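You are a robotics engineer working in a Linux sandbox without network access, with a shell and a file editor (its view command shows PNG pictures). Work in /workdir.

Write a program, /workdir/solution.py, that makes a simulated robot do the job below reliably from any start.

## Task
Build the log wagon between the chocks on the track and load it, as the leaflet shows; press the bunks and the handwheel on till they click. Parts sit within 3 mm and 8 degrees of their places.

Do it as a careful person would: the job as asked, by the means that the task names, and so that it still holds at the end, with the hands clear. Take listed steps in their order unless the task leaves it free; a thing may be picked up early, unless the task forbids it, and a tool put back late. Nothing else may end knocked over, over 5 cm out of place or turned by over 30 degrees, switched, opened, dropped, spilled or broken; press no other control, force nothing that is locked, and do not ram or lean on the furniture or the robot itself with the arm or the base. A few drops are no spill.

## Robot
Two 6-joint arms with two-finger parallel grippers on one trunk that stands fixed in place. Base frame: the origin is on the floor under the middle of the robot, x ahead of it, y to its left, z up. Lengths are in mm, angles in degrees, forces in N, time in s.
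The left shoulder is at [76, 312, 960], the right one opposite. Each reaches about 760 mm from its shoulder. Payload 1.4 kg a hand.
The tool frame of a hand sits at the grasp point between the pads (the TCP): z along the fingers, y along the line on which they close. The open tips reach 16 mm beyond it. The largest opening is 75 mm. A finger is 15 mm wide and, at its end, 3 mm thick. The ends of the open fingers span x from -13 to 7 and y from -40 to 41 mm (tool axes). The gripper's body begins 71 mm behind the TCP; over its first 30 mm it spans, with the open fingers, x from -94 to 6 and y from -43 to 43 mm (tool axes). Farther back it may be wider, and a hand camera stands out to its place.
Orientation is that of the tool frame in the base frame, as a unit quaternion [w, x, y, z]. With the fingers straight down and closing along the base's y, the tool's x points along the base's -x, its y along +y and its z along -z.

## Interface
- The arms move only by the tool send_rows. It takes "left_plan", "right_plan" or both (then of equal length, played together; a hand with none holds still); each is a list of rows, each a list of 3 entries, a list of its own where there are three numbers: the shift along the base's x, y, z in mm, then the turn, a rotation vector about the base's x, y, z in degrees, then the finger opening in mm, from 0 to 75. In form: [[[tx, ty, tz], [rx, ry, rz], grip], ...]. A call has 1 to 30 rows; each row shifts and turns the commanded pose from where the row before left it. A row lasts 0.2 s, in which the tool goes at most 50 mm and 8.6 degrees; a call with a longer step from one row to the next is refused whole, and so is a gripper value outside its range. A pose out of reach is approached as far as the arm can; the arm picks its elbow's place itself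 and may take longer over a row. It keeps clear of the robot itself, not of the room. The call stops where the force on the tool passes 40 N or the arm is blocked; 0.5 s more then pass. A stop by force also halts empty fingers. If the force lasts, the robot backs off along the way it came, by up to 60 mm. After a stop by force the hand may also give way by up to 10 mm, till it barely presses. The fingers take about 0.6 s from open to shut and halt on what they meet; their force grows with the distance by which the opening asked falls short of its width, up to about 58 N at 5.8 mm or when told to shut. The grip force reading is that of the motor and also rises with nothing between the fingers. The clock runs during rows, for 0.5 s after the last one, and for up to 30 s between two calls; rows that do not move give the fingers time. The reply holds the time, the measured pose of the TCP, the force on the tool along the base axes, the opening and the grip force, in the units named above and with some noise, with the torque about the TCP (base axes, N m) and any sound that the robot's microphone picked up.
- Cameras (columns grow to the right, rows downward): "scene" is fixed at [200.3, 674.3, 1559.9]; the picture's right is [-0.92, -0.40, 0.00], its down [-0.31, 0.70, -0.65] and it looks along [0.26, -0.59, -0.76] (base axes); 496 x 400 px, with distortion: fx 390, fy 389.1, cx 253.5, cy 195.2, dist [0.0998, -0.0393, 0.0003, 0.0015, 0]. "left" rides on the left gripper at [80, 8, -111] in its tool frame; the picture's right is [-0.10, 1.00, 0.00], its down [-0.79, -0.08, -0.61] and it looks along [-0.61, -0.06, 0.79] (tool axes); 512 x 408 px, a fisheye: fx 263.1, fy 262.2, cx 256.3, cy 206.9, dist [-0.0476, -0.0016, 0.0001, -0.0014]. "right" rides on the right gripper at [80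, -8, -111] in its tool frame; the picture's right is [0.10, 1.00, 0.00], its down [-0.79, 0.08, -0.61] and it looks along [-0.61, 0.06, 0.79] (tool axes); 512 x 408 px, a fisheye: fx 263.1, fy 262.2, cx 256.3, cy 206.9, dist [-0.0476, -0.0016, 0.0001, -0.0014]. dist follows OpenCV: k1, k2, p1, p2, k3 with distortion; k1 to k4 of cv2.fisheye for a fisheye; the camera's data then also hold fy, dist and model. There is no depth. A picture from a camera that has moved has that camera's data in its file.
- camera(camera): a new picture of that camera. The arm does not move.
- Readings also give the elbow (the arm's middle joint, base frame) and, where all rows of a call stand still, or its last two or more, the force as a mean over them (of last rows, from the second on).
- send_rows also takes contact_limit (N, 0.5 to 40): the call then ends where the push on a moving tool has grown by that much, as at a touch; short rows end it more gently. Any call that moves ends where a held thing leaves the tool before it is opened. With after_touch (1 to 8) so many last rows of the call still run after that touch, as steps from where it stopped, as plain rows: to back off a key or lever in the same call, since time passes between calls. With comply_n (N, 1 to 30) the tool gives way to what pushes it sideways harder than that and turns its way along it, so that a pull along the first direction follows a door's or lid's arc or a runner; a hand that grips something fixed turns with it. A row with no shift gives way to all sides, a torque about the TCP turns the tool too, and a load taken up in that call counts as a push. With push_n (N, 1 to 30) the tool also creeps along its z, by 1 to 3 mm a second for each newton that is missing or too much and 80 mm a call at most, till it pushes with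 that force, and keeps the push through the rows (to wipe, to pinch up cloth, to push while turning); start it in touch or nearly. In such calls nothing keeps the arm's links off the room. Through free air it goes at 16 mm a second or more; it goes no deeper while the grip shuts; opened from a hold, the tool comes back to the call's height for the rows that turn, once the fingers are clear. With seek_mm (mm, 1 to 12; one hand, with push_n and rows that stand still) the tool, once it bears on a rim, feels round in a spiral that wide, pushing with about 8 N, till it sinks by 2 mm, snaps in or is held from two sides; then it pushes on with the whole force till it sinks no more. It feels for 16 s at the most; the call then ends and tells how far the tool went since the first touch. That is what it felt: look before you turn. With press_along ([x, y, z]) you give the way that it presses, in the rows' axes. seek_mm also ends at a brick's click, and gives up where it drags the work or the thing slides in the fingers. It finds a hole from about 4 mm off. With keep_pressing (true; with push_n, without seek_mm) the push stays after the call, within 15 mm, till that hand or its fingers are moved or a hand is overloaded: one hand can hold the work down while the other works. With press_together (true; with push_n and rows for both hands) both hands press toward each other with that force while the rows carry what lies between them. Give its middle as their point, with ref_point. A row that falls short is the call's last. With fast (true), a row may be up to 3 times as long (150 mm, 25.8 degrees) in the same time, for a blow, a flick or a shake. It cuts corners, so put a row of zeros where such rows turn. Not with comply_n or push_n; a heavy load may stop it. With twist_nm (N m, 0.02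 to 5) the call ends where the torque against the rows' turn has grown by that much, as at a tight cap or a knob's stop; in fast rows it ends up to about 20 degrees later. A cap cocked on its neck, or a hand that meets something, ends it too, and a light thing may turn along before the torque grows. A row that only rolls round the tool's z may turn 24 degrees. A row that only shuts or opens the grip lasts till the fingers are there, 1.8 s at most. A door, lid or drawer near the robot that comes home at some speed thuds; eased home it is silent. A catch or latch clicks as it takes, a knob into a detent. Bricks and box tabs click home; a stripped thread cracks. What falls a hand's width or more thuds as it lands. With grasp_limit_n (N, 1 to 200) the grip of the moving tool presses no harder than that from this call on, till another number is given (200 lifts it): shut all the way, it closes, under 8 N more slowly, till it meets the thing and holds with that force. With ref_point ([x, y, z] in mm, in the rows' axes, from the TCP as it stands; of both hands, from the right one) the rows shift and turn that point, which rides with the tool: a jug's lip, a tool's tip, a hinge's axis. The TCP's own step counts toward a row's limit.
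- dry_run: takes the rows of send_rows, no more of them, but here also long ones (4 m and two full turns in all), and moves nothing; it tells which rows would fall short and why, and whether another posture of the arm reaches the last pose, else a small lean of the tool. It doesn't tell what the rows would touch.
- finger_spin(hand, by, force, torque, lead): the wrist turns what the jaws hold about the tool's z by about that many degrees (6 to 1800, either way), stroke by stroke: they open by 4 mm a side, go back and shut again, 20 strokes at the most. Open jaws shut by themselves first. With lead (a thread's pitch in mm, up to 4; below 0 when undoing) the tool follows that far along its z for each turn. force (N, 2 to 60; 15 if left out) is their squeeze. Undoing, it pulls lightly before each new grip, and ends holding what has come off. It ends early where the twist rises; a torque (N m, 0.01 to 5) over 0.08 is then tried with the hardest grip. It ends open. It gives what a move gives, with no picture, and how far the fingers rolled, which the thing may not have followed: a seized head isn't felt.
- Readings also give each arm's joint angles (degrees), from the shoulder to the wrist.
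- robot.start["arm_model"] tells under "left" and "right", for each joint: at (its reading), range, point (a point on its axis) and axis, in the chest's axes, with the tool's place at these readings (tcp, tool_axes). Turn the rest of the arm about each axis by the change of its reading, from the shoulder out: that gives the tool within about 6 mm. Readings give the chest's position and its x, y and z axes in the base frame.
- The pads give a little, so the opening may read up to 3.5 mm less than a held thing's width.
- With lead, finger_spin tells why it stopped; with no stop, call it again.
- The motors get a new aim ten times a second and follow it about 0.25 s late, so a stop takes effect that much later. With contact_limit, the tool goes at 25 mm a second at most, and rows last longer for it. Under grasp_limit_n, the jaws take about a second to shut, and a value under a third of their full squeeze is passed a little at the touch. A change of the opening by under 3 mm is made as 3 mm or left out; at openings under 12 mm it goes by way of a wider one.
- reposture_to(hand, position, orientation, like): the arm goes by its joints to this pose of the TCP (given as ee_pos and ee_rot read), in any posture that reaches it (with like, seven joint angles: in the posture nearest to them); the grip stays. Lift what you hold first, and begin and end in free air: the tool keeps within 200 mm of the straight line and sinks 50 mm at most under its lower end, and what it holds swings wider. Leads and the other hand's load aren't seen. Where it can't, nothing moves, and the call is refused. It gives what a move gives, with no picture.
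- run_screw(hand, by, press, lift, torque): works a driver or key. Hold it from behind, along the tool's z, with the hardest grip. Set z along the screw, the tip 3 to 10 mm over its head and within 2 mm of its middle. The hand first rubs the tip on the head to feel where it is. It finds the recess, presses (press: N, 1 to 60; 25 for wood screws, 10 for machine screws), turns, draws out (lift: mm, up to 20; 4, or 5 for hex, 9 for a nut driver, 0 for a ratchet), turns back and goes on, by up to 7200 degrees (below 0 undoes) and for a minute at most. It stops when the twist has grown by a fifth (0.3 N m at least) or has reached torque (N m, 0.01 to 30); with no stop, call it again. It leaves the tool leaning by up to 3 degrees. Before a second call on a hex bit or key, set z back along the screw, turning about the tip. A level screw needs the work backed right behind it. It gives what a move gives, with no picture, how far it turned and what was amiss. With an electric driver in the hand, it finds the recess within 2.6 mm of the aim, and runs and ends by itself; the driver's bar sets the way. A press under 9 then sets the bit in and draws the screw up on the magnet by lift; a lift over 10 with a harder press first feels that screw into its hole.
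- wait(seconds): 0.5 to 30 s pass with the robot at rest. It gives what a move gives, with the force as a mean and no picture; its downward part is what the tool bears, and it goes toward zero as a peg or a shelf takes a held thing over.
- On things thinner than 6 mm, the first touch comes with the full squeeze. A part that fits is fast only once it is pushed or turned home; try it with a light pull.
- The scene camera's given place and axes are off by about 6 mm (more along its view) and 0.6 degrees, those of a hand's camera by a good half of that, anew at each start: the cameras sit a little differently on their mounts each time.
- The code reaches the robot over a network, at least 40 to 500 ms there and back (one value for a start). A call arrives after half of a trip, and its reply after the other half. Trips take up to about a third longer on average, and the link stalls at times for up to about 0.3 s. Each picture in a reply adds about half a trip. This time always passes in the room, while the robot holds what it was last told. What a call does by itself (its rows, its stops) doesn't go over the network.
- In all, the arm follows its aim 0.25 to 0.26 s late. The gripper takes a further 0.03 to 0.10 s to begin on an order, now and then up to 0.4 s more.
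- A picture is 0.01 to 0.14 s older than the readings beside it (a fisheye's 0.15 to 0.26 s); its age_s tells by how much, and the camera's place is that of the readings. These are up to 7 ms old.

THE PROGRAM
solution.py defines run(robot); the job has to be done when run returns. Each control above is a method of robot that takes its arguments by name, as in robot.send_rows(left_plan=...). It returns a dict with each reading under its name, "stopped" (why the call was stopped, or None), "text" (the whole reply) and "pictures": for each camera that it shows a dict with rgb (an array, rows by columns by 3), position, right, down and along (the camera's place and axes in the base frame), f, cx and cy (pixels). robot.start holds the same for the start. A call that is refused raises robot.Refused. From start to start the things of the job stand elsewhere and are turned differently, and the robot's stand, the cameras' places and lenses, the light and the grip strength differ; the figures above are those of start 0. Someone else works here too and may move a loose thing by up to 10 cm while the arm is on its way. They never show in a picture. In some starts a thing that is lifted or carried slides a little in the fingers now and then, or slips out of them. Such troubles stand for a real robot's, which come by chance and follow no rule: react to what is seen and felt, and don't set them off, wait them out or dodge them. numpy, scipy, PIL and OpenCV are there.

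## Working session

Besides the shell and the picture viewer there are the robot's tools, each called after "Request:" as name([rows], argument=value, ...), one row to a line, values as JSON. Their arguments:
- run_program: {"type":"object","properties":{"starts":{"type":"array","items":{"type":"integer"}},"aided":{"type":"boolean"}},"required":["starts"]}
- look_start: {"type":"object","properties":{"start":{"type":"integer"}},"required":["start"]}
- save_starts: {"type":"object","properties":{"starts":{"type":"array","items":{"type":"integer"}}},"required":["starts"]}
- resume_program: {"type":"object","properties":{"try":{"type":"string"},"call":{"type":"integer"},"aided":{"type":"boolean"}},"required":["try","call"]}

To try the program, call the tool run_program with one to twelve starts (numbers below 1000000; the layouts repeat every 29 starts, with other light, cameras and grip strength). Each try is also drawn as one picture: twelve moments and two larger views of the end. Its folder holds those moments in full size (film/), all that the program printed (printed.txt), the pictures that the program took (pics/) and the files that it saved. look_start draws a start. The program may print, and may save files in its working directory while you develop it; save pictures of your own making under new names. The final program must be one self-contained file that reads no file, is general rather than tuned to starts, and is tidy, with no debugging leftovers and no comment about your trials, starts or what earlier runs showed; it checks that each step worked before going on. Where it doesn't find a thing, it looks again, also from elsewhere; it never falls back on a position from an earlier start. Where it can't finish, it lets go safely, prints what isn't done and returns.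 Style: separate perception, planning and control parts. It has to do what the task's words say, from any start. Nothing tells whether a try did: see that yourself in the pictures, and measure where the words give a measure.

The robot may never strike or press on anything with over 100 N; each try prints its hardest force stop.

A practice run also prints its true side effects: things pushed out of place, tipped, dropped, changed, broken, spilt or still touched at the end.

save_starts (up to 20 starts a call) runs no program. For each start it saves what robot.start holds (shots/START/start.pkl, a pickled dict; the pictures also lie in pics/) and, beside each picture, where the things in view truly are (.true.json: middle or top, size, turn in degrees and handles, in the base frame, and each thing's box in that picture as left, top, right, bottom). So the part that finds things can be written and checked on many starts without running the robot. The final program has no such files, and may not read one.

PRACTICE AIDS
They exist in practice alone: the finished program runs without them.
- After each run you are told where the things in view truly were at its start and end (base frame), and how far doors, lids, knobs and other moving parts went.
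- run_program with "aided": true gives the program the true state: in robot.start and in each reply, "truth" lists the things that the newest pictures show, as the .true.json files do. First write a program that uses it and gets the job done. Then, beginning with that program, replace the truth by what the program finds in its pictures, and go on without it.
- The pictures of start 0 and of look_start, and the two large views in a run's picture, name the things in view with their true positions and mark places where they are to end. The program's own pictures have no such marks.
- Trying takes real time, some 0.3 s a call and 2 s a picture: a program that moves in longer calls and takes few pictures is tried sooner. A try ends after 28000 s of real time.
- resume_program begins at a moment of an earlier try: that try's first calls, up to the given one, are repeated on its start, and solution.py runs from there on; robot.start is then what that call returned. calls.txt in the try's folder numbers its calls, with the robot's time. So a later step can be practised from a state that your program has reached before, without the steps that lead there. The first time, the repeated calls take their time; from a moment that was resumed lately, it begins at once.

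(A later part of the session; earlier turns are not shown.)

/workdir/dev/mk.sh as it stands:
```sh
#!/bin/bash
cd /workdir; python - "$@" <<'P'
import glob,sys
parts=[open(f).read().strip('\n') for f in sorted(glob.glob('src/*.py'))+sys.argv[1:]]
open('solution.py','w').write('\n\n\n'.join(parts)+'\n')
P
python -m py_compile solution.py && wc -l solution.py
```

```bash
cd /workdir && sed -n '460,473p' runs/084_start289/calls.txt | cut -c1-100; grep "^\[46[3-7] " runs/084_start289/log.txt | cut -c1-420; grep -n "def within" -B1 -A16 src/30_arm.py; grep -n "def clipped" -A5 src/30_arm.py; grep -c "out of reach" runs/0{76,77,83,84}*/log.txt | grep -v ":0"
```

```text
460 884.6 s send_rows
461 885.8 s send_rows
462 887.0 s send_rows
463 888.4 s send_rows
464 889.4 s send_rows
465 890.4 s send_rows
466 893.8 s send_rows
467 894.9 s send_rows
468 895.9 s send_rows
469 901.3 s send_rows
470 902.4 s send_rows
471 903.5 s send_rows
472 911.8 s send_rows
473 916.6 s send_rows
[463 136s]    CLIP left [0.  0.  0.  2.2 0.  0. ]
[464 136s]    >> send_rows {} None left hand out of reach, approached as far as the arm can: row 1 (row 1: joint 4 at its end (1 is at the shoulder); short by 4.0 mm and 0.0 degrees) / left joints allow a turn about the tool's z of: [110.0, -130.0]
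[464 136s] PRINT right bunk: the left arm was stopped: out of reach
[464 136s]    CLIP left [0.  0.  0.  1.3 0.  0. ]
[465 136s]    >> send_rows {} None left hand out of reach, approached as far as the arm can: row 1 (row 1: joint 4 at its end (1 is at the shoulder); short by 5.0 mm and 0.0 degrees) / left joints allow a turn about the tool's z of: [110.0, -130.0]
[465 136s]    withdraw None
[465 136s] == checkpoint 0465 call 465
[465 138s] PLAN right bunk [248.52  97.45 786.31] left cost 3.1 take [-0.62 -0.35 -0.7 ] 34 put [ 0.71  0.   -0.71] 26 stage None 1.8s
[466 138s]    PATH 3 0.1s
[466 138s]    CLIP left [0.  0.  0.  1.3 0.  0. ]
[467 138s]    >> send_rows {} None left hand out of reach, approached as far as the arm can: row 1 (row 1: joint 4 at its end (1 is at the shoulder); short by 23.0 mm and 1.0 degrees) / left joints allow a turn about the tool's z of: [110.0, -130.0]
[467 138s] PRINT right bunk: the left arm was stopped: out of reach
[467 138s]    CLIP left [0.  0.  0.  1.7 0.  0. ]
75-
76:    def within(self, q):
77-        """As clipped, but the other joints make up for one that is held back: the tool leans and keeps its place."""
78-        wanted, kept = self.forward(q)[..., :3, 3], self.clipped(q)
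79-        free = (kept == q)[..., None]
80-        for _ in range(0 if free.all() else 4):
81-            tool, points, axes = self.chain(kept)
82-            sweeps = np.radians(np.cross(axes, tool[..., None, :3, 3] - points)) * free
83-            step = (wanted - tool[..., :3, 3])[..., None, :] @ np.linalg.pinv(sweeps, 0.03)
84-            kept = self.clipped(kept + step[..., 0, :])
85-        return kept
86-
87-    def spare(self, q):
88-        """Degrees left to the nearest joint limit; a nearly straight elbow counts as one."""
89-        low = np.maximum(self.limits[:, 0], [-180, -180, self.straight + 26, -180, 20, -180])
90-        high = np.minimum(self.limits[:, 1], [180, 180, 180, 180, 160, 180])
91-        return np.minimum(q - low, high - q).min(-1)
92-
71:    def clipped(self, q):
72-        """The angles, kept inside the joints' limits and away from a straight elbow, where the arm is unsteady."""
73-        low, high = self.limits.T
74-        return np.clip(q, np.maximum(low + 0.5, [-999, -999, self.straight + 19, -999, -999, -999]), high - 0.5)
75-
76-    def within(self, q):
runs/076_start236/log.txt:2
runs/076_start244/log.txt:2
runs/084_start289/log.txt:9
```

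```bash
cd /workdir && dev/mk.sh && python3 dev/unused.py; awk 'length>130' solution.py | wc -l; grep -n "open(\|pickle\|DBG\|truth\|import " solution.py | head -20; grep -n -i "start [0-9]\|run [0-9]\|trial\|earlier run" solution.py | head; sed -n 1,30p solution.py; cp solution.py dev/clean_085.py; cp -r src dev/src_bak15
```

```text
3195 solution.py
never loaded: ['__add__', '__len__', '_']
outline unused args ['eye'] locals []
default never overridden Fingers hide margin
default never overridden None painted halo
default never overridden None edging count
default never overridden None best_views count
default never overridden Scene free_spots count
long lines []
Counter({110: 107, 120: 58, 130: 3})
0
7:import collections
8:import contextlib
9:import copy
10:import itertools
12:import cv2
13:import numpy as np
14:from scipy import linalg, ndimage
15:from scipy.sparse import csgraph
16:from scipy.spatial.transform import Rotation
"""Builds the log wagon on the chocked track and loads it, as the leaflet shows.

Perception registers each hand picture to the grid of the cutting mat and fits models of the parts to it.
Planning chooses grasps that the arms can reach at both the pick and the place, clear of everything else.
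Control drives the soft arms by their readings and checks each step. Lengths in mm, angles in degrees.
"""
import collections
import contextlib
import copy
import itertools

import cv2
import numpy as np
from scipy import linalg, ndimage
from scipy.sparse import csgraph
from scipy.spatial.transform import Rotation

# ======================================================================================================
# Geometry
# ======================================================================================================

EX, EY, EZ = np.eye(3)
SIDES = (-1, 1)


def unit(v):
    v = np.asarray(v, float)
    return v / (np.linalg.norm(v, axis=-1, keepdims=True) + 1e-12)
```

Request:
run_program(starts=[295,296,297,298,299,300,301,302,303,304,305,306])

```text
start 295: the program ran to its end; ended at 1837 s after 1045 calls; force stops 0; side effects: none; picture: runs/085_start295/film.png
truly, at the start (base frame, mm): wheelset middle [371.0, -70.0, 764.0], turned -36.0 degrees; wheelset middle [385.0, -160.0, 768.0], turned 73.0 degrees; wagon frame middle [522.0, 410.0, 785.0], turned 8.0 degrees; knuckle coupler middle [437.0, 286.0, 756.0], turned -1.0 degrees; knuckle coupler middle [571.0, 340.0, 756.0], turned -81.0 degrees; stake middle [374.0, 308.0, 783.0], turned -81.0 degrees; stake middle [410.0, 314.0, 783.0], turned -81.0 degrees; stake middle [447.0, 320.0, 783.0], turned -81.0 degrees; stake middle [483.0, 325.0, 783.0], turned -81.0 degrees; log middle [610.0, -190.0, 765.0], turned -93.0 degrees; log middle [555.0, -187.0, 765.0], turned -93.0 degrees; log middle [499.0, -185.0, 765.0], turned -93.0 degrees; log bunk middle [413.0, -221.0, 757.0], turned -93.0 degrees; log bunk middle [411.0, -269.0, 757.0], turned -93.0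 degrees; brake handwheel middle [635.0, 358.0, 756.0], turned -152.0 degrees; wagon frame board middle [487.0, 375.0, 752.0], turned -81.0 degrees
truly, at the end (base frame, mm): wheelset middle [536.0, 48.0, 784.0], turned 90.0 degrees; wagon frame middle [536.0, 100.0, 810.0], turned -90.0 degrees; knuckle coupler middle [536.0, -26.0, 803.0], turned -91.0 degrees; knuckle coupler middle [536.0, 226.0, 803.0], turned 91.0 degrees; stake middle [571.0, 152.0, 850.0], turned -152.0 degrees; stake middle [571.0, 48.0, 850.0], turned -135.0 degrees; stake middle [501.0, 49.0, 850.0], turned -133.0 degrees; stake middle [501.0, 152.0, 850.0], turned 100.0 degrees; log middle [536.0, 100.0, 870.0], turned 90.0 degrees; log middle [520.0, 100.0, 845.0], turned -90.0 degrees; log middle [552.0, 100.0, 845.0], turned -90.0 degrees; log bunk middle [536.0, 48.0, 823.0], turned -91.0 degrees; log bunk middle [536.0, 152.0, 823.0], turned 90.0 degrees; brake handwheel middle [510.0, 2.0, 845.0], turned 103.0 degrees; wagon frame board middle [487.0, 375.0, 752.0], turned -81.0 degrees; yellow duster middle [604.0, -412.0, 765.0], its own corners [[588.0, -449.0, 743.0], [480.0, -430.0, 747.0], [562.0, -416.0, 794.0], [722.0, -448.0, 744.0]], 27% lying open
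The wagon is built and loaded.

start 296: the program ran to its end; ended at 2123 s after 1101 calls; force stops 0; side effects: none; picture: runs/085_start296/film.png
truly, at the start (base frame, mm): wheelset middle [413.0, -25.0, 764.0], turned 157.0 degrees; wheelset middle [413.0, -111.0, 768.0], turned -90.0 degrees; wagon frame middle [495.0, 455.0, 785.0], turned 0.0 degrees; knuckle coupler middle [527.0, 368.0, 756.0], turned -90.0 degrees; knuckle coupler middle [573.0, 368.0, 756.0], turned -90.0 degrees; stake middle [373.0, 367.0, 783.0], turned -90.0 degrees; stake middle [410.0, 367.0, 783.0], turned -90.0 degrees; stake middle [447.0, 367.0, 783.0], turned -90.0 degrees; stake middle [484.0, 367.0, 783.0], turned -90.0 degrees; log middle [609.0, -125.0, 765.0], turned -90.0 degrees; log middle [553.0, -125.0, 765.0], turned -90.0 degrees; log middle [497.0, -125.0, 765.0], turned -90.0 degrees; log bunk middle [358.0, -169.0, 757.0], turned -104.0 degrees; log bunk middle [411.0, -232.0, 757.0], turned 79.0 degrees; brake handwheel middle [652.0, 425.0, 748.0], turned -63.0 degrees; yellow duster middle [604.0, -362.0, 765.0], its own corners [[588.0, -399.0, 743.0], [480.0, -380.0, 747.0], [562.0, -366.0, 794.0], [722.0, -398.0, 744.0]], 27% lying open
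truly, at the end (base frame, mm): wheelset middle [536.0, 202.0, 784.0], turned -90.0 degrees; wheelset middle [535.0, 98.0, 784.0], turned -90.0 degrees; wagon frame middle [536.0, 150.0, 810.0], turned -90.0 degrees; knuckle coupler middle [536.0, 276.0, 803.0], turned 90.0 degrees; knuckle coupler middle [536.0, 24.0, 803.0], turned -90.0 degrees; stake middle [572.0, 97.0, 850.0], turned -154.0 degrees; stake middle [501.0, 202.0, 850.0], turned 132.0 degrees; stake middle [572.0, 202.0, 850.0], turned -27.0 degrees; stake middle [501.0, 98.0, 850.0], turned 10.0 degrees; log middle [537.0, 150.0, 870.0], turned 90.0 degrees; log middle [521.0, 149.0, 845.0], turned -90.0 degrees; log middle [553.0, 151.0, 845.0], turned -90.0 degrees; log bunk middle [536.0, 98.0, 823.0], turned -91.0 degrees; log bunk middle [536.0, 202.0, 823.0], turned 90.0 degrees; brake handwheel middle [510.0, 52.0, 845.0], turned -28.0 degrees; wagon frame board middle [496.0, 415.0, 752.0], turned -90.0 degrees
The wagon is built and loaded.

start 297: the program ran to its end; ended at 1964 s after 1209 calls; force stops 0; side effects: none; picture: runs/085_start297/film.png
truly, at the start (base frame, mm): wheelset middle [455.0, -58.0, 768.0], turned -93.0 degrees; wheelset middle [466.0, -119.0, 768.0], turned -88.0 degrees; wagon frame middle [545.0, 455.0, 785.0], turned 0.0 degrees; knuckle coupler middle [574.0, 341.0, 756.0], turned -118.0 degrees; knuckle coupler middle [798.0, 365.0, 748.0], turned -78.0 degrees; stake middle [423.0, 367.0, 783.0], turned -90.0 degrees; stake middle [460.0, 367.0, 783.0], turned -90.0 degrees; stake middle [497.0, 367.0, 783.0], turned -90.0 degrees; stake middle [534.0, 367.0, 783.0], turned -90.0 degrees; log middle [647.0, -142.0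, 765.0], turned -93.0 degrees; log middle [591.0, -140.0, 765.0], turned -93.0 degrees; log middle [535.0, -137.0, 765.0], turned -93.0 degrees; log bunk middle [450.0, -174.0, 757.0], turned -93.0 degrees; log bunk middle [448.0, -222.0, 757.0], turned -93.0 degrees; brake handwheel middle [631.0, 375.0, 756.0], turned 55.0 degrees; wheel and log board middle [533.0, -137.0, 748.0], turned -93.0 degrees
truly, at the end (base frame, mm): wheelset middle [586.0, 202.0, 784.0], turned -90.0 degrees; wheelset middle [586.0, 98.0, 784.0], turned -90.0 degrees; wagon frame middle [587.0, 150.0, 810.0], turned -90.0 degrees; knuckle coupler middle [587.0, 275.0, 803.0], turned 90.0 degrees; knuckle coupler middle [587.0, 24.0, 803.0], turned -90.0 degrees; stake middle [622.0, 97.0, 850.0], turned -70.0 degrees; stake middle [551.0, 202.0, 850.0], turned 168.0 degrees; stake middle [622.0, 202.0, 850.0], turned -163.0 degrees; stake middle [550.0, 98.0, 850.0], turned -100.0 degrees; log middle [585.0, 149.0, 870.0], turned -90.0 degrees; log middle [569.0, 149.0, 845.0], turned -90.0 degrees; log middle [601.0, 150.0, 845.0], turned 90.0 degrees; log bunk middle [586.0, 98.0, 823.0], turned 90.0 degrees; log bunk middle [587.0, 202.0, 823.0], turned -90.0 degrees; brake handwheel middle [560.0, 52.0, 845.0], turned 24.0 degrees; wagon frame board middle [546.0, 415.0, 752.0], turned -90.0 degrees
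left bunk: the bunk is not where it was
The wagon is built and loaded.

start 298: the program ran to its end; ended at 1958 s after 1203 calls; force stops 0; side effects: none; picture: runs/085_start298/film.png
truly, at the start (base frame, mm): wheelset middle [384.0, -173.0, 768.0], turned -34.0 degrees; wheelset middle [411.0, -254.0, 768.0], turned -93.0 degrees; wagon frame middle [478.0, 315.0, 785.0], turned 0.0 degrees; knuckle coupler middle [510.0, 227.0, 756.0], turned -90.0 degrees; knuckle coupler middle [763.0, 221.0, 748.0], turned -70.0 degrees; stake middle [356.0, 227.0, 783.0], turned -90.0 degrees; stake middle [393.0, 227.0, 783.0], turned -90.0 degrees; stake middle [430.0, 227.0, 783.0], turned -90.0 degrees; stake middle [467.0, 227.0, 783.0], turned -90.0 degrees; log middle [606.0, -278.0, 765.0], turned -93.0 degrees; log middle [550.0, -275.0, 765.0], turned -93.0 degrees; log middle [494.0, -272.0, 765.0], turned -93.0 degrees; log bunk middle [408.0, -308.0, 757.0], turned -93.0 degrees; log bunk middle [368.0, -389.0, 751.0], turned -97.0 degrees; brake handwheel middle [694.0, 248.0, 748.0], turned 66.0 degrees; wheel and log board middle [492.0, -272.0, 748.0], turned -93.0 degrees
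truly, at the end (base frame, mm): wheelset middle [535.0, 52.0, 784.0], turned -89.0 degrees; wheelset middle [536.0, -52.0, 784.0], turned -89.0 degrees; wagon frame middle [535.0, 0.0, 810.0], turned -89.0 degrees; knuckle coupler middle [533.0, 126.0, 803.0], turned 91.0 degrees; knuckle coupler middle [538.0, -126.0, 803.0], turned -89.0 degrees; stake middle [501.0, -53.0, 850.0], turned -73.0 degrees; stake middle [569.0, 53.0, 850.0], turned -86.0 degrees; stake middle [571.0, -51.0, 850.0], turned -98.0 degrees; stake middle [499.0, 52.0, 850.0], turned -18.0 degrees; log middle [535.0, -1.0, 870.0], turned -89.0 degrees; log middle [519.0, 0.0, 845.0], turned 91.0 degrees; log middle [550.0, 0.0, 845.0], turned 91.0 degrees; log bunk middle [535.0, 52.0, 823.0], turned -89.0 degrees; log bunk middle [536.0, -52.0, 823.0], turned -88.0 degrees; brake handwheel middle [511.0, -98.0, 845.0], turned 34.0 degrees; wagon frame board middle [479.0, 276.0, 752.0], turned -90.0 degrees
The wagon is built and loaded.

start 299: the program ran to its end; ended at 1479 s after 947 calls; force stops 0; side effects: none; picture: runs/085_start299/film.png
truly, at the start (base frame, mm): wheelset middle [358.0, -148.0, 768.0], turned 90.0 degrees; wheelset middle [298.0, -240.0, 764.0], turned 66.0 degrees; wagon frame middle [429.0, 346.0, 785.0], turned 3.0 degrees; knuckle coupler middle [465.0, 260.0, 756.0], turned -87.0 degrees; knuckle coupler middle [714.0, 256.0, 748.0], turned 77.0 degrees; stake middle [311.0, 253.0, 783.0], turned -87.0 degrees; stake middle [348.0, 254.0, 783.0], turned -87.0 degrees; stake middle [385.0, 256.0, 783.0], turned -87.0 degrees; stake middle [422.0, 258.0, 783.0], turned -87.0 degrees; log middle [558.0, -257.0, 765.0],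 turned -92.0 degrees; log middle [502.0, -255.0, 765.0], turned -92.0 degrees; log middle [446.0, -254.0, 765.0], turned -92.0 degrees; log bunk middle [361.0, -291.0, 757.0], turned -92.0 degrees; log bunk middle [359.0, -339.0, 757.0], turned -92.0 degrees; brake handwheel middle [531.0, 236.0, 756.0], turned 178.0 degrees; wheel and log board middle [444.0, -254.0, 748.0], turned -92.0 degrees
truly, at the end (base frame, mm): wheelset middle [486.0, -2.0, 784.0], turned 90.0 degrees; wagon frame middle [486.0, 50.0, 810.0], turned -90.0 degrees; knuckle coupler middle [486.0, 176.0, 803.0], turned 90.0 degrees; knuckle coupler middle [487.0, -76.0, 803.0], turned -90.0 degrees; stake middle [521.0, -2.0, 850.0], turned -130.0 degrees; stake middle [451.0, -2.0, 850.0], turned -93.0 degrees; stake middle [521.0, 102.0, 850.0], turned -133.0 degrees; stake middle [451.0, 101.0, 850.0], turned 140.0 degrees; log middle [486.0, 48.0, 870.0], turned -90.0 degrees; log middle [501.0, 49.0, 845.0], turned 90.0 degrees; log middle [470.0, 49.0, 845.0], turned 90.0 degrees; log bunk middle [487.0, -2.0, 823.0], turned -90.0 degrees; log bunk middle [486.0, 102.0, 823.0], turned -90.0 degrees; brake handwheel middle [461.0, -48.0, 845.0], turned 101.0 degrees; wagon frame board middle [431.0, 306.0, 752.0], turned -87.0 degrees; yellow duster middle [554.0, -463.0, 765.0], its own corners [[538.0, -499.0, 743.0], [430.0, -480.0, 747.0], [512.0, -467.0, 794.0], [672.0, -499.0, 744.0]], 27% lying open
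far log: the log is not where it was
The wagon is built and loaded.

start 300: the program ran to its end; ended at 2039 s after 1304 calls; force stops 0; side effects: none; picture: runs/085_start300/film.png
truly, at the start (base frame, mm): wheelset middle [468.0, -58.0, 764.0], turned -158.0 degrees; wheelset middle [458.0, -162.0, 768.0], turned -94.0 degrees; wagon frame middle [535.0, 418.0, 785.0], turned -7.0 degrees; knuckle coupler middle [557.0, 327.0, 756.0], turned -97.0 degrees; knuckle coupler middle [622.0, 309.0, 756.0], turned 129.0 degrees; stake middle [403.0, 344.0, 783.0], turned -97.0 degrees; stake middle [440.0, 340.0, 783.0], turned -97.0 degrees; stake middle [477.0, 336.0, 783.0], turned -97.0 degrees; stake middle [514.0, 331.0, 783.0], turned -97.0 degrees; log middle [652.0, -189.0, 765.0], turned -94.0 degrees; log middle [596.0, -185.0, 765.0], turned -94.0 degrees; log middle [541.0, -181.0, 765.0], turned -94.0 degrees; log bunk middle [377.0, -110.0, 751.0], turned 171.0 degrees; log bunk middle [451.0, -264.0, 757.0], turned -94.0 degrees; brake handwheel middle [791.0, 355.0, 748.0], turned 89.0 degrees; wagon frame board middle [530.0, 378.0, 752.0], turned -97.0 degrees
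truly, at the end (base frame, mm): wheelset middle [586.0, 152.0, 784.0], turned -90.0 degrees; wheelset middle [586.0, 48.0, 784.0], turned -90.0 degrees; wagon frame middle [586.0, 99.0, 810.0], turned -90.0 degrees; knuckle coupler middle [587.0, -26.0, 803.0], turned -90.0 degrees; knuckle coupler middle [586.0, 225.0, 803.0], turned 90.0 degrees; stake middle [551.0, 47.0, 850.0], turned 0.0 degrees; stake middle [622.0, 48.0, 850.0], turned -49.0 degrees; stake middle [622.0, 152.0, 850.0], turned -46.0 degrees; stake middle [551.0, 151.0, 850.0], turned -104.0 degrees; log middle [586.0, 100.0, 870.0], turned 89.0 degrees; log middle [602.0, 100.0, 845.0], turned -91.0 degrees; log middle [571.0, 99.0, 845.0], turned -91.0 degrees; log bunk middle [586.0, 47.0, 823.0], turned 90.0 degrees; log bunk middle [586.0, 151.0, 823.0], turned -89.0 degrees; brake handwheel middle [561.0, 1.0, 845.0], turned 155.0 degrees; wagon frame board middle [531.0, 378.0, 752.0], turned -96.0 degrees
left wheelset: the left arm was stopped: stopped in row 6 (left hand): the held thing left the tool; the commanded pose is now the measured one
The wagon is built and loaded.

start 301: the program ran to its end; ended at 2058 s after 1092 calls; force stops 0; side effects: none; picture: runs/085_start301/film.png
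truly, at the start (base frame, mm): wheelset middle [397.0, -180.0, 764.0], turned -73.0 degrees; wheelset middle [412.0, -270.0, 764.0], turned 106.0 degrees; wagon frame middle [528.0, 364.0, 785.0], turned -8.0 degrees; knuckle coupler middle [442.0, 260.0, 756.0], turned 175.0 degrees; knuckle coupler middle [763.0, 291.0, 748.0], turned -74.0 degrees; stake middle [395.0, 295.0, 783.0], turned -98.0 degrees; stake middle [432.0, 289.0, 783.0], turned -98.0 degrees; stake middle [468.0, 284.0, 783.0], turned -98.0 degrees; stake middle [505.0, 279.0, 783.0], turned -98.0 degrees; log middle [665.0, -234.0, 765.0], turned -87.0 degrees; log middle [609.0, -237.0, 765.0], turned -87.0 degrees; log middle [553.0, -240.0, 765.0], turned -87.0 degrees; log bunk middle [450.0, -101.0, 749.0], turned -83.0 degrees; log bunk middle [473.0, -332.0, 757.0], turned -87.0 degrees; brake handwheel middle [701.0, 314.0, 748.0], turned -105.0 degrees; wagon frame board middle [523.0, 325.0, 752.0], turned -98.0 degrees
truly, at the end (base frame, mm): wheelset middle [585.0, 102.0, 784.0], turned 90.0 degrees; wheelset middle [586.0, -2.0, 784.0], turned 91.0 degrees; wagon frame middle [586.0, 50.0, 810.0], turned -90.0 degrees; knuckle coupler middle [585.0, 176.0, 803.0], turned 90.0 degrees; knuckle coupler middle [587.0, -76.0, 803.0], turned -90.0 degrees; stake middle [551.0, -3.0, 850.0], turned 135.0 degrees; stake middle [622.0, -2.0, 850.0], turned -146.0 degrees; stake middle [550.0, 102.0, 850.0], turned -82.0 degrees; stake middle [621.0, 103.0, 850.0], turned -38.0 degrees; log middle [586.0, 51.0, 869.0], turned 90.0 degrees; log middle [569.0, 50.0, 845.0], turned -90.0 degrees; log middle [603.0, 49.0, 845.0], turned -90.0 degrees; log bunk middle [586.0, 102.0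, 823.0], turned -89.0 degrees; log bunk middle [586.0, -2.0, 823.0], turned -90.0 degrees; brake handwheel middle [561.0, -48.0, 845.0], turned -133.0 degrees; wagon frame board middle [524.0, 324.0, 752.0], turned -98.0 degrees
The wagon is built and loaded.

start 302: the program ran to its end; ended at 2181 s after 1200 calls; force stops 0; side effects: none; picture: runs/085_start302/film.png
truly, at the start (base frame, mm): wheelset middle [300.0, -108.0, 764.0], turned 79.0 degrees; wheelset middle [350.0, -179.0, 768.0], turned -93.0 degrees; wagon frame middle [445.0, 405.0, 785.0], turned 0.0 degrees; knuckle coupler middle [477.0, 318.0, 756.0], turned -90.0 degrees; knuckle coupler middle [709.0, 284.0, 748.0], turned 65.0 degrees; stake middle [323.0, 317.0, 783.0], turned -90.0 degrees; stake middle [360.0, 317.0, 783.0], turned -90.0 degrees; stake middle [397.0, 317.0, 783.0], turned -90.0 degrees; stake middle [434.0, 317.0, 783.0], turned -90.0 degrees; log middle [545.0, -204.0, 765.0], turned -93.0 degrees; log middle [489.0, -201.0, 765.0], turned -93.0 degrees; log middle [433.0, -198.0, 765.0], turned -93.0 degrees; log bunk middle [347.0, -233.0, 757.0], turned -93.0 degrees; log bunk middle [344.0, -281.0, 757.0], turned -93.0 degrees; brake handwheel middle [654.0, 329.0, 748.0], turned 120.0 degrees; wheel and log board middle [431.0, -198.0, 748.0], turned -93.0 degrees
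truly, at the end (base frame, mm): wheelset middle [486.0, 48.0, 784.0], turned -90.0 degrees; wagon frame middle [486.0, 100.0, 810.0], turned -90.0 degrees; knuckle coupler middle [486.0, -26.0, 803.0], turned -90.0 degrees; stake middle [523.0, 152.0, 850.0], turned 7.0 degrees; stake middle [450.0, 48.0, 850.0], turned 148.0 degrees; stake middle [522.0, 48.0, 850.0], turned 105.0 degrees; stake middle [451.0, 153.0, 850.0], turned -155.0 degrees; log middle [487.0, 99.0, 869.0], turned -90.0 degrees; log middle [503.0, 99.0, 845.0], turned -90.0 degrees; log middle [470.0, 99.0, 845.0], turned -91.0 degrees; log bunk middle [486.0, 48.0, 823.0], turned -90.0 degrees; log bunk middle [486.0, 152.0, 823.0], turned -90.0 degrees; brake handwheel middle [460.0, 2.0, 845.0], turned 132.0 degrees; wagon frame board middle [446.0, 365.0, 752.0], turned -90.0 degrees; yellow duster middle [554.0, -412.0, 765.0], its own corners [[538.0, -449.0, 743.0], [430.0, -430.0, 747.0], [512.0, -416.0, 794.0], [672.0, -448.0, 744.0]], 27% lying open; wheel and log board middle [431.0, -198.0, 748.0], turned -93.0 degrees
right wheelset: the left arm was stopped: stopped in row 5 (left hand): the held thing left the tool; the commanded pose is now the measured one
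frame: the left arm was stopped: stopped in row 7 (left hand): the held thing left the tool; the commanded pose is now the measured one
handwheel: the handwheel is not where it was
handwheel: the fingers shut to 0 mm on the handwheel
handwheel: the fingers shut to 0 mm on the handwheel
near stake of the left bunk: the left arm was stopped: stopped in row 6 (left hand): the held thing left the tool; the commanded pose is now the measured one
The wagon is built and loaded.

start 303: the program ran to its end; ended at 2399 s after 1159 calls; force stops 0; side effects: none; picture: runs/085_start303/film.png
truly, at the start (base frame, mm): wheelset middle [392.0, -69.0, 764.0], turned 51.0 degrees; wheelset middle [411.0, -172.0, 768.0], turned -90.0 degrees; wagon frame middle [500.0, 412.0, 785.0], turned -4.0 degrees; knuckle coupler middle [449.0, 292.0, 756.0], turned 177.0 degrees; knuckle coupler middle [582.0, 283.0, 756.0], turned -40.0 degrees; stake middle [372.0, 333.0, 783.0], turned -94.0 degrees; stake middle [409.0, 330.0, 783.0], turned -94.0 degrees; stake middle [445.0, 328.0, 783.0], turned -94.0 degrees; stake middle [482.0, 325.0, 783.0], turned -94.0 degrees; log middle [607.0, -187.0, 765.0], turned -90.0 degrees; log middle [551.0, -186.0, 765.0], turned -90.0 degrees; log middle [495.0, -186.0, 765.0], turned -90.0 degrees; log bunk middle [411.0, -226.0, 757.0], turned -90.0 degrees; log bunk middle [371.0, -300.0, 756.0], turned -164.0 degrees; brake handwheel middle [647.0, 331.0, 750.0], turned 100.0 degrees; wagon frame board middle [497.0, 372.0, 752.0], turned -94.0 degrees
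truly, at the end (base frame, mm): wheelset middle [535.0, 152.0, 784.0], turned 91.0 degrees; wheelset middle [536.0, 48.0, 784.0], turned -89.0 degrees; wagon frame middle [536.0, 100.0, 810.0], turned -89.0 degrees; knuckle coupler middle [537.0, -25.0, 803.0], turned -89.0 degrees; knuckle coupler middle [534.0, 226.0, 803.0], turned 91.0 degrees; stake middle [372.0, 333.0, 783.0], turned -94.0 degrees; stake middle [409.0, 330.0, 783.0], turned -94.0 degrees; stake middle [445.0, 328.0, 783.0], turned -94.0 degrees; stake middle [482.0, 325.0, 783.0], turned -94.0 degrees; log middle [607.0, -187.0, 765.0], turned -90.0 degrees; log middle [551.0, -186.0, 765.0], turned -90.0 degrees; log middle [495.0, -186.0, 765.0], turned -90.0 degrees; log bunk middle [536.0, 48.0, 823.0], turned -89.0 degrees; log bunk middle [535.0, 152.0, 823.0], turned 91.0 degrees; brake handwheel middle [542.0, 47.0, 764.0], turned -31.0 degrees; wagon frame board middle [497.0, 372.0, 752.0], turned -94.0 degrees
handwheel: the handwheel is not where it was
handwheel: the handwheel is not where it was
handwheel: no handwheel was found that a hand can take
handwheel: no handwheel was found that a hand can take
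Not done: handwheel, far stake of the right bunk, far stake of the left bunk, near stake of the right bunk, near stake of the left bunk, far log, near log, top log

start 304: the program ran to its end; ended at 1931 s after 1241 calls; force stops 0; side effects: none; picture: runs/085_start304/film.png
truly, at the start (base frame, mm): wheelset middle [394.0, 2.0, 764.0], turned 47.0 degrees; wheelset middle [386.0, -96.0, 768.0], turned -127.0 degrees; wagon frame middle [495.0, 455.0, 785.0], turned 0.0 degrees; knuckle coupler middle [502.0, 335.0, 756.0], turned 177.0 degrees; knuckle coupler middle [763.0, 411.0, 748.0], turned -2.0 degrees; stake middle [373.0, 367.0, 783.0], turned -90.0 degrees; stake middle [410.0, 367.0, 783.0], turned -90.0 degrees; stake middle [447.0, 367.0, 783.0], turned -90.0 degrees; stake middle [484.0, 367.0, 783.0], turned -90.0 degrees; log middle [603.0, -119.0, 765.0], turned -88.0 degrees; log middle [547.0, -120.0, 765.0], turned -88.0 degrees; log middle [492.0, -122.0, 765.0], turned -88.0 degrees; log bunk middle [409.0, -164.0, 757.0], turned -88.0 degrees; log bunk middle [389.0, -245.0, 755.0], turned -177.0 degrees; brake handwheel middle [598.0, 388.0, 756.0], turned 75.0 degrees; wagon frame board middle [495.0, 415.0, 752.0], turned -90.0 degrees
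truly, at the end (base frame, mm): wheelset middle [536.0, 202.0, 784.0], turned 90.0 degrees; wheelset middle [536.0, 98.0, 784.0], turned -90.0 degrees; wagon frame middle [537.0, 151.0, 810.0], turned -90.0 degrees; knuckle coupler middle [536.0, 276.0, 803.0], turned 90.0 degrees; knuckle coupler middle [537.0, 25.0, 803.0], turned -90.0 degrees; stake middle [571.0, 203.0, 850.0], turned 131.0 degrees; stake middle [501.0, 99.0, 850.0], turned -170.0 degrees; stake middle [501.0, 203.0, 850.0], turned -44.0 degrees; stake middle [572.0, 98.0, 850.0], turned -177.0 degrees; log middle [536.0, 151.0, 870.0], turned -90.0 degrees; log middle [520.0, 151.0, 845.0], turned -90.0 degrees; log middle [551.0, 151.0, 845.0], turned -91.0 degrees; log bunk middle [537.0, 99.0, 823.0], turned -91.0 degrees; log bunk middle [537.0, 203.0, 823.0], turned -90.0 degrees; brake handwheel middle [511.0, 53.0, 845.0], turned 15.0 degrees; wagon frame board middle [496.0, 415.0, 752.0], turned -90.0 degrees
right coupler: the coupler is not where it was
right coupler: the coupler is not where it was
top log: the log is not where it was
The wagon is built and loaded.

start 305: the program ran to its end; ended at 1606 s after 1005 calls; force stops 0; side effects: none; picture: runs/085_start305/film.png
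truly, at the start (base frame, mm): wheelset middle [289.0, -5.0, 764.0], turned -138.0 degrees; wheelset middle [363.0, -111.0, 768.0], turned -90.0 degrees; wagon frame middle [418.0, 469.0, 785.0], turned -3.0 degrees; knuckle coupler middle [446.0, 380.0, 756.0], turned -93.0 degrees; knuckle coupler middle [519.0, 392.0, 756.0], turned 172.0 degrees; stake middle [292.0, 387.0, 783.0], turned -93.0 degrees; stake middle [329.0, 385.0, 783.0], turned -93.0 degrees; stake middle [366.0, 383.0, 783.0], turned -93.0 degrees; stake middle [403.0, 381.0, 783.0], turned -93.0 degrees; log middle [559.0, -125.0, 765.0], turned -90.0 degrees; log middle [503.0, -125.0, 765.0], turned -90.0 degrees; log middle [447.0, -125.0, 765.0], turned -90.0 degrees; log bunk middle [363.0, -165.0, 757.0], turned -90.0 degrees; log bunk middle [339.0, -245.0, 756.0], turned -22.0 degrees; brake handwheel middle [726.0, 409.0, 748.0], turned 170.0 degrees; wagon frame board middle [416.0, 429.0, 752.0], turned -93.0 degrees
truly, at the end (base frame, mm): wheelset middle [485.0, 202.0, 784.0], turned -89.0 degrees; wheelset middle [486.0, 98.0, 784.0], turned -89.0 degrees; wagon frame middle [486.0, 150.0, 810.0], turned -89.0 degrees; knuckle coupler middle [488.0, 24.0, 803.0], turned -89.0 degrees; knuckle coupler middle [484.0, 276.0, 803.0], turned 91.0 degrees; stake middle [520.0, 203.0, 850.0], turned -149.0 degrees; stake middle [451.0, 98.0, 850.0], turned 128.0 degrees; stake middle [450.0, 202.0, 850.0], turned -59.0 degrees; stake middle [522.0, 98.0, 850.0], turned -158.0 degrees; log middle [471.0, 149.0, 845.0], turned -89.0 degrees; log middle [486.0, 151.0, 870.0], turned -89.0 degrees; log middle [502.0, 151.0, 845.0], turned -89.0 degrees; log bunk middle [487.0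, 98.0, 823.0], turned -89.0 degrees; log bunk middle [485.0, 202.0, 823.0], turned -89.0 degrees; brake handwheel middle [461.0, 52.0, 845.0], turned 166.0 degrees; wagon frame board middle [417.0, 429.0, 752.0], turned -93.0 degrees
near log: the right arm was stopped: stopped in row 6 (right hand): the held thing left the tool; the commanded pose is now the measured one
The wagon is built and loaded.

start 306: the program ran to its end; ended at 1369 s after 880 calls; force stops 0; side effects: none; picture: runs/085_start306/film.png
truly, at the start (base frame, mm): wheelset middle [320.0, -204.0, 764.0], turned 95.0 degrees; wheelset middle [319.0, -279.0, 764.0], turned 80.0 degrees; wagon frame middle [424.0, 309.0, 785.0], turned 7.0 degrees; knuckle coupler middle [466.0, 226.0, 756.0], turned -83.0 degrees; knuckle coupler middle [657.0, 303.0, 748.0], turned -95.0 degrees; stake middle [314.0, 207.0, 783.0], turned -83.0 degrees; stake middle [350.0, 211.0, 783.0], turned -83.0 degrees; stake middle [387.0, 216.0, 783.0], turned -83.0 degrees; stake middle [424.0, 220.0, 783.0], turned -83.0 degrees; log middle [567.0, -304.0, 765.0], turned -92.0 degrees; log middle [511.0, -302.0, 765.0], turned -92.0 degrees; log middle [455.0, -300.0, 765.0], turned -92.0 degrees; log bunk middle [385.0, -365.0, 757.0], turned -174.0 degrees; log bunk middle [308.0, -391.0, 757.0], turned 52.0 degrees; brake handwheel middle [604.0, 217.0, 748.0], turned -137.0 degrees; wheel and log board middle [453.0, -300.0, 748.0], turned -92.0 degrees
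truly, at the end (base frame, mm): wheelset middle [486.0, 52.0, 784.0], turned 90.0 degrees; wheelset middle [486.0, -52.0, 784.0], turned 90.0 degrees; wagon frame middle [486.0, -1.0, 810.0], turned -90.0 degrees; knuckle coupler middle [487.0, 125.0, 803.0], turned 90.0 degrees; knuckle coupler middle [486.0, -126.0, 803.0], turned -90.0 degrees; stake middle [521.0, 51.0, 850.0], turned -70.0 degrees; stake middle [450.0, -53.0, 850.0], turned -60.0 degrees; stake middle [521.0, -53.0, 850.0], turned -130.0 degrees; stake middle [450.0, 51.0, 850.0], turned 38.0 degrees; log middle [485.0, 0.0, 870.0], turned -90.0 degrees; log middle [502.0, -2.0, 845.0], turned -90.0 degrees; log middle [469.0, 0.0, 845.0], turned 90.0 degrees; log bunk middle [486.0, 51.0, 823.0], turned -90.0 degrees; log bunk middle [486.0, -53.0, 823.0], turned 90.0 degrees; brake handwheel middle [460.0, -99.0, 845.0], turned -170.0 degrees; wheel and log board middle [453.0, -300.0, 748.0], turned -92.0 degrees
The wagon is built and loaded.
```

```bash
cd /workdir; cat runs/085_start303/printed.txt | cut -c1-150; ls runs/085_start303; ls runs/085_start303/pics | wc -l; grep -v "send_rows$\|camera$" runs/085_start303/calls.txt | head -20; cat dev/strip.py | head -20; awk '{print $1,$2,$4}' runs/085_start303/calls.txt | awk '$3=="camera"{printf "%s ",$1}' | cut -c1-2500
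```

```text
handwheel: the handwheel is not where it was
handwheel: the handwheel is not where it was
handwheel: no handwheel was found that a hand can take
handwheel: no handwheel was found that a hand can take
Not done: handwheel, far stake of the right bunk, far stake of the left bunk, near stake of the right bunk, near stake of the left bunk, far log, near
calls.txt
film
film.png
pics
printed.txt
solution.py
854
import sys,glob,os,cv2,numpy as np,pickle
# strip.py run:from:to ...  own/helper overlays, cropped
rows=[]
for a in sys.argv[1:]:
    run,lo,hi=a.split(':'); fs=[f for f in sorted(glob.glob(f'/workdir/runs/{run}/o/*.jpg'),key=lambda f:int(os.path.basename(f)[:-4])) if int(lo)<=int(os.path.basename(f)[:-4])<=int(hi)]
    ims=[]
    for f in fs[:13]:
        im=cv2.imread(f)[100:400,180:300].copy(); cv2.putText(im,os.path.basename(f)[:-4],(3,14),0,0.5,(0,255,255),1); ims.append(im)
    ims+=[0*ims[0]]*(13-len(ims)); rows.append(np.hstack(ims))
cv2.imwrite('/workdir/v/a.png',np.vstack(rows))
2 4 6 8 11 13 15 19 22 25 27 29 31 33 35 37 39 41 44 46 48 50 52 54 56 58 61 63 65 68 71 77 79 82 83 85 86 100 101 104 105 108 109 113 116 122 124 127 128 130 131 145 146 150 151 154 155 159 162 168 170 174 175 177 178 193 194 207 208 211 212 216 219 223 225 230 231 233 234 252 253 257 258 261 262 268 271 277 279 281 283 293 297 300 304 306 309 310 312 313 321 322 332 333 347 348 353 354 357 358 363 366 372 374 377 379 387 391 394 400 402 406 407 409 410 423 424 435 436 440 443 448 450 454 455 457 458 466 467 479 480 498 499 502 503 513 514 518 521 531 533 541 544 546 548 551 554 559 561 565 566 568 569 576 577 590 591 594 595 605 606 609 610 618 619 633 634 639 640 643 644 647 649 651 654 656 658 661 663 665 668 670 672 674 676 679 681 684 686 689 691 693 695 697 699 701 704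 706 708 710 713 715 717 719 721 723 725 727 729 731 734 736 739 741 743 745 747 749 751 753 755 757 759 761 763 765 767 769 771 774 776 778 780 782 784 786 788 790 792 794 796 798 800 802 804 806 808 810 812 815 817 819 821 823 825 827 829 831 833 835 837 839 841 843 845 847 849 851 853 857 860 862 864 866 868 870 873 875 877 880 882 884 886 888 890 893 895 898 900 902 904 906 909 911 913 915 918 920 922 924 926 928 930 932 934 936 938 940 942 944 946 948 950 952 954 956 958 961 963 965 967 969 971 973 975 977 979 981 983 985 987 989 991 993 995 997 999 1002 1004 1006 1008 1010 1012 1014 1016 1018 1020 1022 1024 1026 1028 1030 1032 1034 1036 1038 1040 1042 1044 1046 1048 1050 1052 1054 1056 1058 1060 1062 1064 1066 1068 1070 1072 1074 1077 1079 1081 1083 1085 1087 1089 1091 1093 1095 1097 1099 1101 1103 1105 1107 1109 1111 1113 1115 1118 1120 1122 1124 1126 1128 1130 1132 1134 1136 1138 1140 1143 1145 1148 1150 1152 1154 1156 1158 
```

View /workdir/runs/085_start303/film.png

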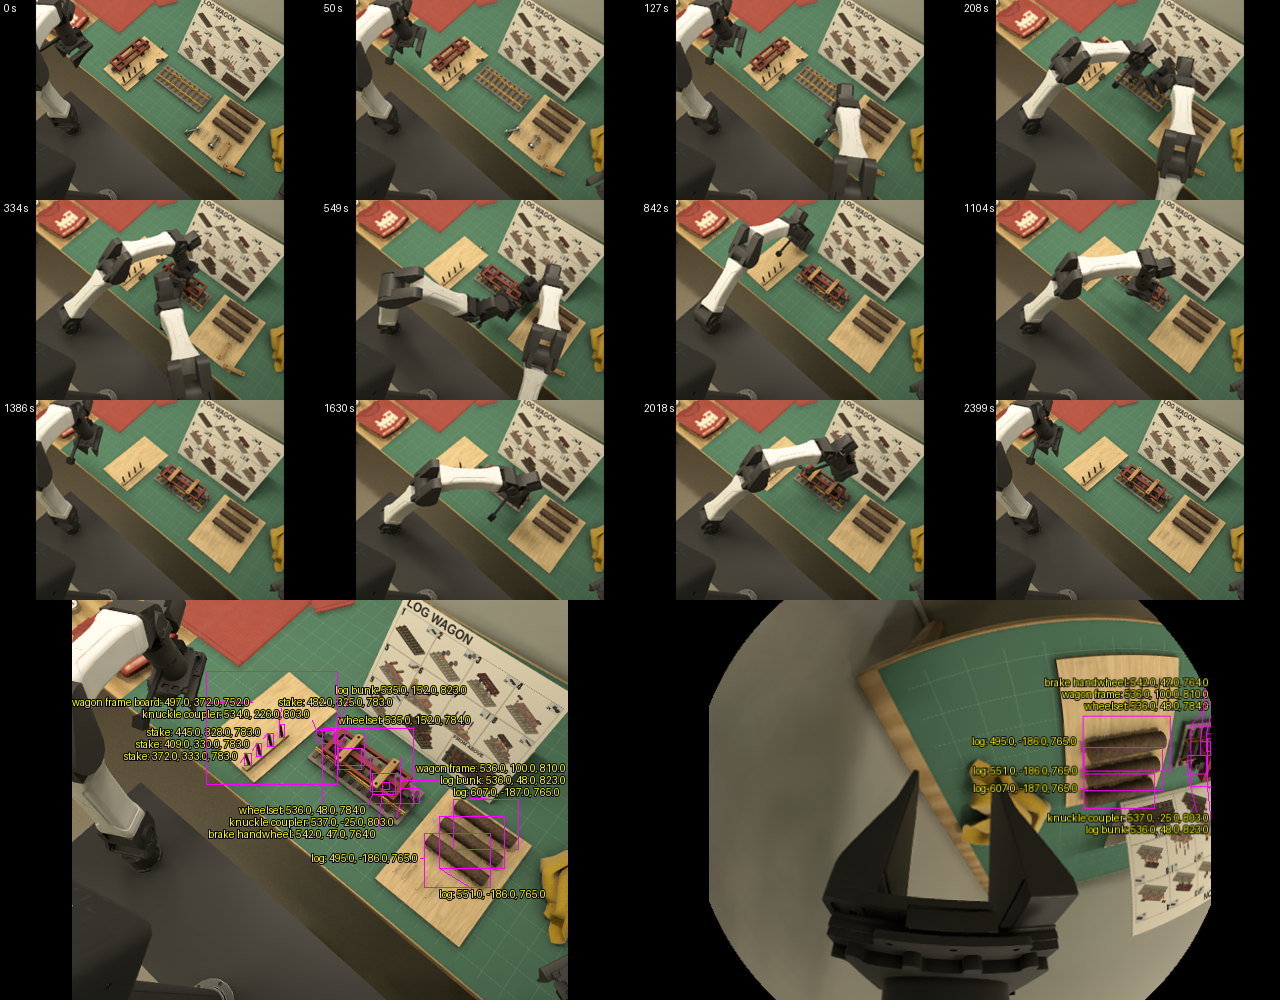

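```bash
cd /workdir && cat dev/pics.py; ls runs/085_start303/pics | sed -n '1,4p'; sed -n '560,650p' runs/085_start303/calls.txt | awk '{printf "%s:%s:%s ",$1,$2,substr($4,1,4)}'; python dev/pics.py 085_start303 559 649 6 0.6
```

```text
import sys,glob,json,os,cv2,numpy as np
run=sys.argv[1]; a,b=map(int,sys.argv[2:4]); cols=int(sys.argv[4]) if len(sys.argv)>4 else 4; sc=float(sys.argv[5]) if len(sys.argv)>5 else 0.62
calls=[l.split() for l in open(f'/workdir/runs/{run}/calls.txt')]; cams=[(int(c[0]),float(c[1])) for c in calls if c[-1]=='camera']
fs=sorted((f for f in glob.glob(f'/workdir/runs/{run}/pics/*.png') if not os.path.basename(f).startswith('000_')),key=lambda f:int(os.path.basename(f).split('_')[0]))
print(len(cams),len(fs))
ims=[]
for (n,t),f in zip(cams,fs):
    if a<=n<=b:
        im=cv2.imread(f)[::-1,::-1]; im=(255*(im/255.)**0.75).astype(np.uint8); im=cv2.resize(im,None,fx=sc,fy=sc,interpolation=cv2.INTER_AREA if sc<1 else cv2.INTER_CUBIC)
        cv2.putText(im,'%d %.0fs %s'%(n,t,os.path.basename(f)[:-4]),(3,14),0,0.45,(0,255,255),1); ims.append(im)
while len(ims)%cols: ims.append(0*ims[0])
cv2.imwrite('/workdir/v/a.png',np.vstack([np.hstack(ims[i:i+cols]) for i in range(0,len(ims),cols)]))
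000_left.json
000_left.png
000_right.json
000_right.png
560:904.8:send 561:904.9:came 562:912.1:send 563:914.5:send 564:919.9:send 565:920.0:came 566:920.1:came 567:923.6:send 568:923.6:came 569:923.8:came 570:926.0:send 571:927.0:send 572:928.0:send 573:929.0:send 574:930.6:send 575:932.2:send 576:932.3:came 577:932.4:came 578:935.2:send 579:936.1:send 580:937.1:send 581:938.1:send 582:939.1:send 583:940.1:send 584:941.1:send 585:942.1:send 586:943.1:send 587:944.1:send 588:945.1:send 589:946.1:send 590:946.2:came 591:946.4:came 592:949.3:send 593:950.9:send 594:951.0:came 595:951.1:came 596:953.4:send 597:954.4:send 598:955.4:send 599:956.4:send 600:957.4:send 601:958.4:send 602:959.4:send 603:960.4:send 604:961.4:send 605:961.4:came 606:961.6:came 607:964.5:send 608:966.0:send 609:966.1:came 610:966.3:came 611:968.4:send 612:969.4:send 613:970.3:send 614:971.3:send 615:972.3:send 616:974.1:send 617:975.7:send 618:975.8:came 619:976.0:came 620:978.1:send 621:979.1:send 622:980.1:send 623:981.1:send 624:982.1:send 625:983.1:send 626:984.1:send 627:985.1:send 628:986.1:send 629:987.1:send 630:988.1:send 631:989.1:send 632:990.1:send 633:990.2:came 634:990.3:came 635:992.5:send 636:993.5:send 637:994.5:send 638:995.5:send 639:995.7:came 640:995.8:came 641:998.2:send 642:1000.0:send 643:1000.1:came 644:1000.2:came 645:1005.9:send 646:1009.0:send 647:1009.0:came 648:1011.6:send 649:1011.7:came 650:1016.0:send 424 424
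```

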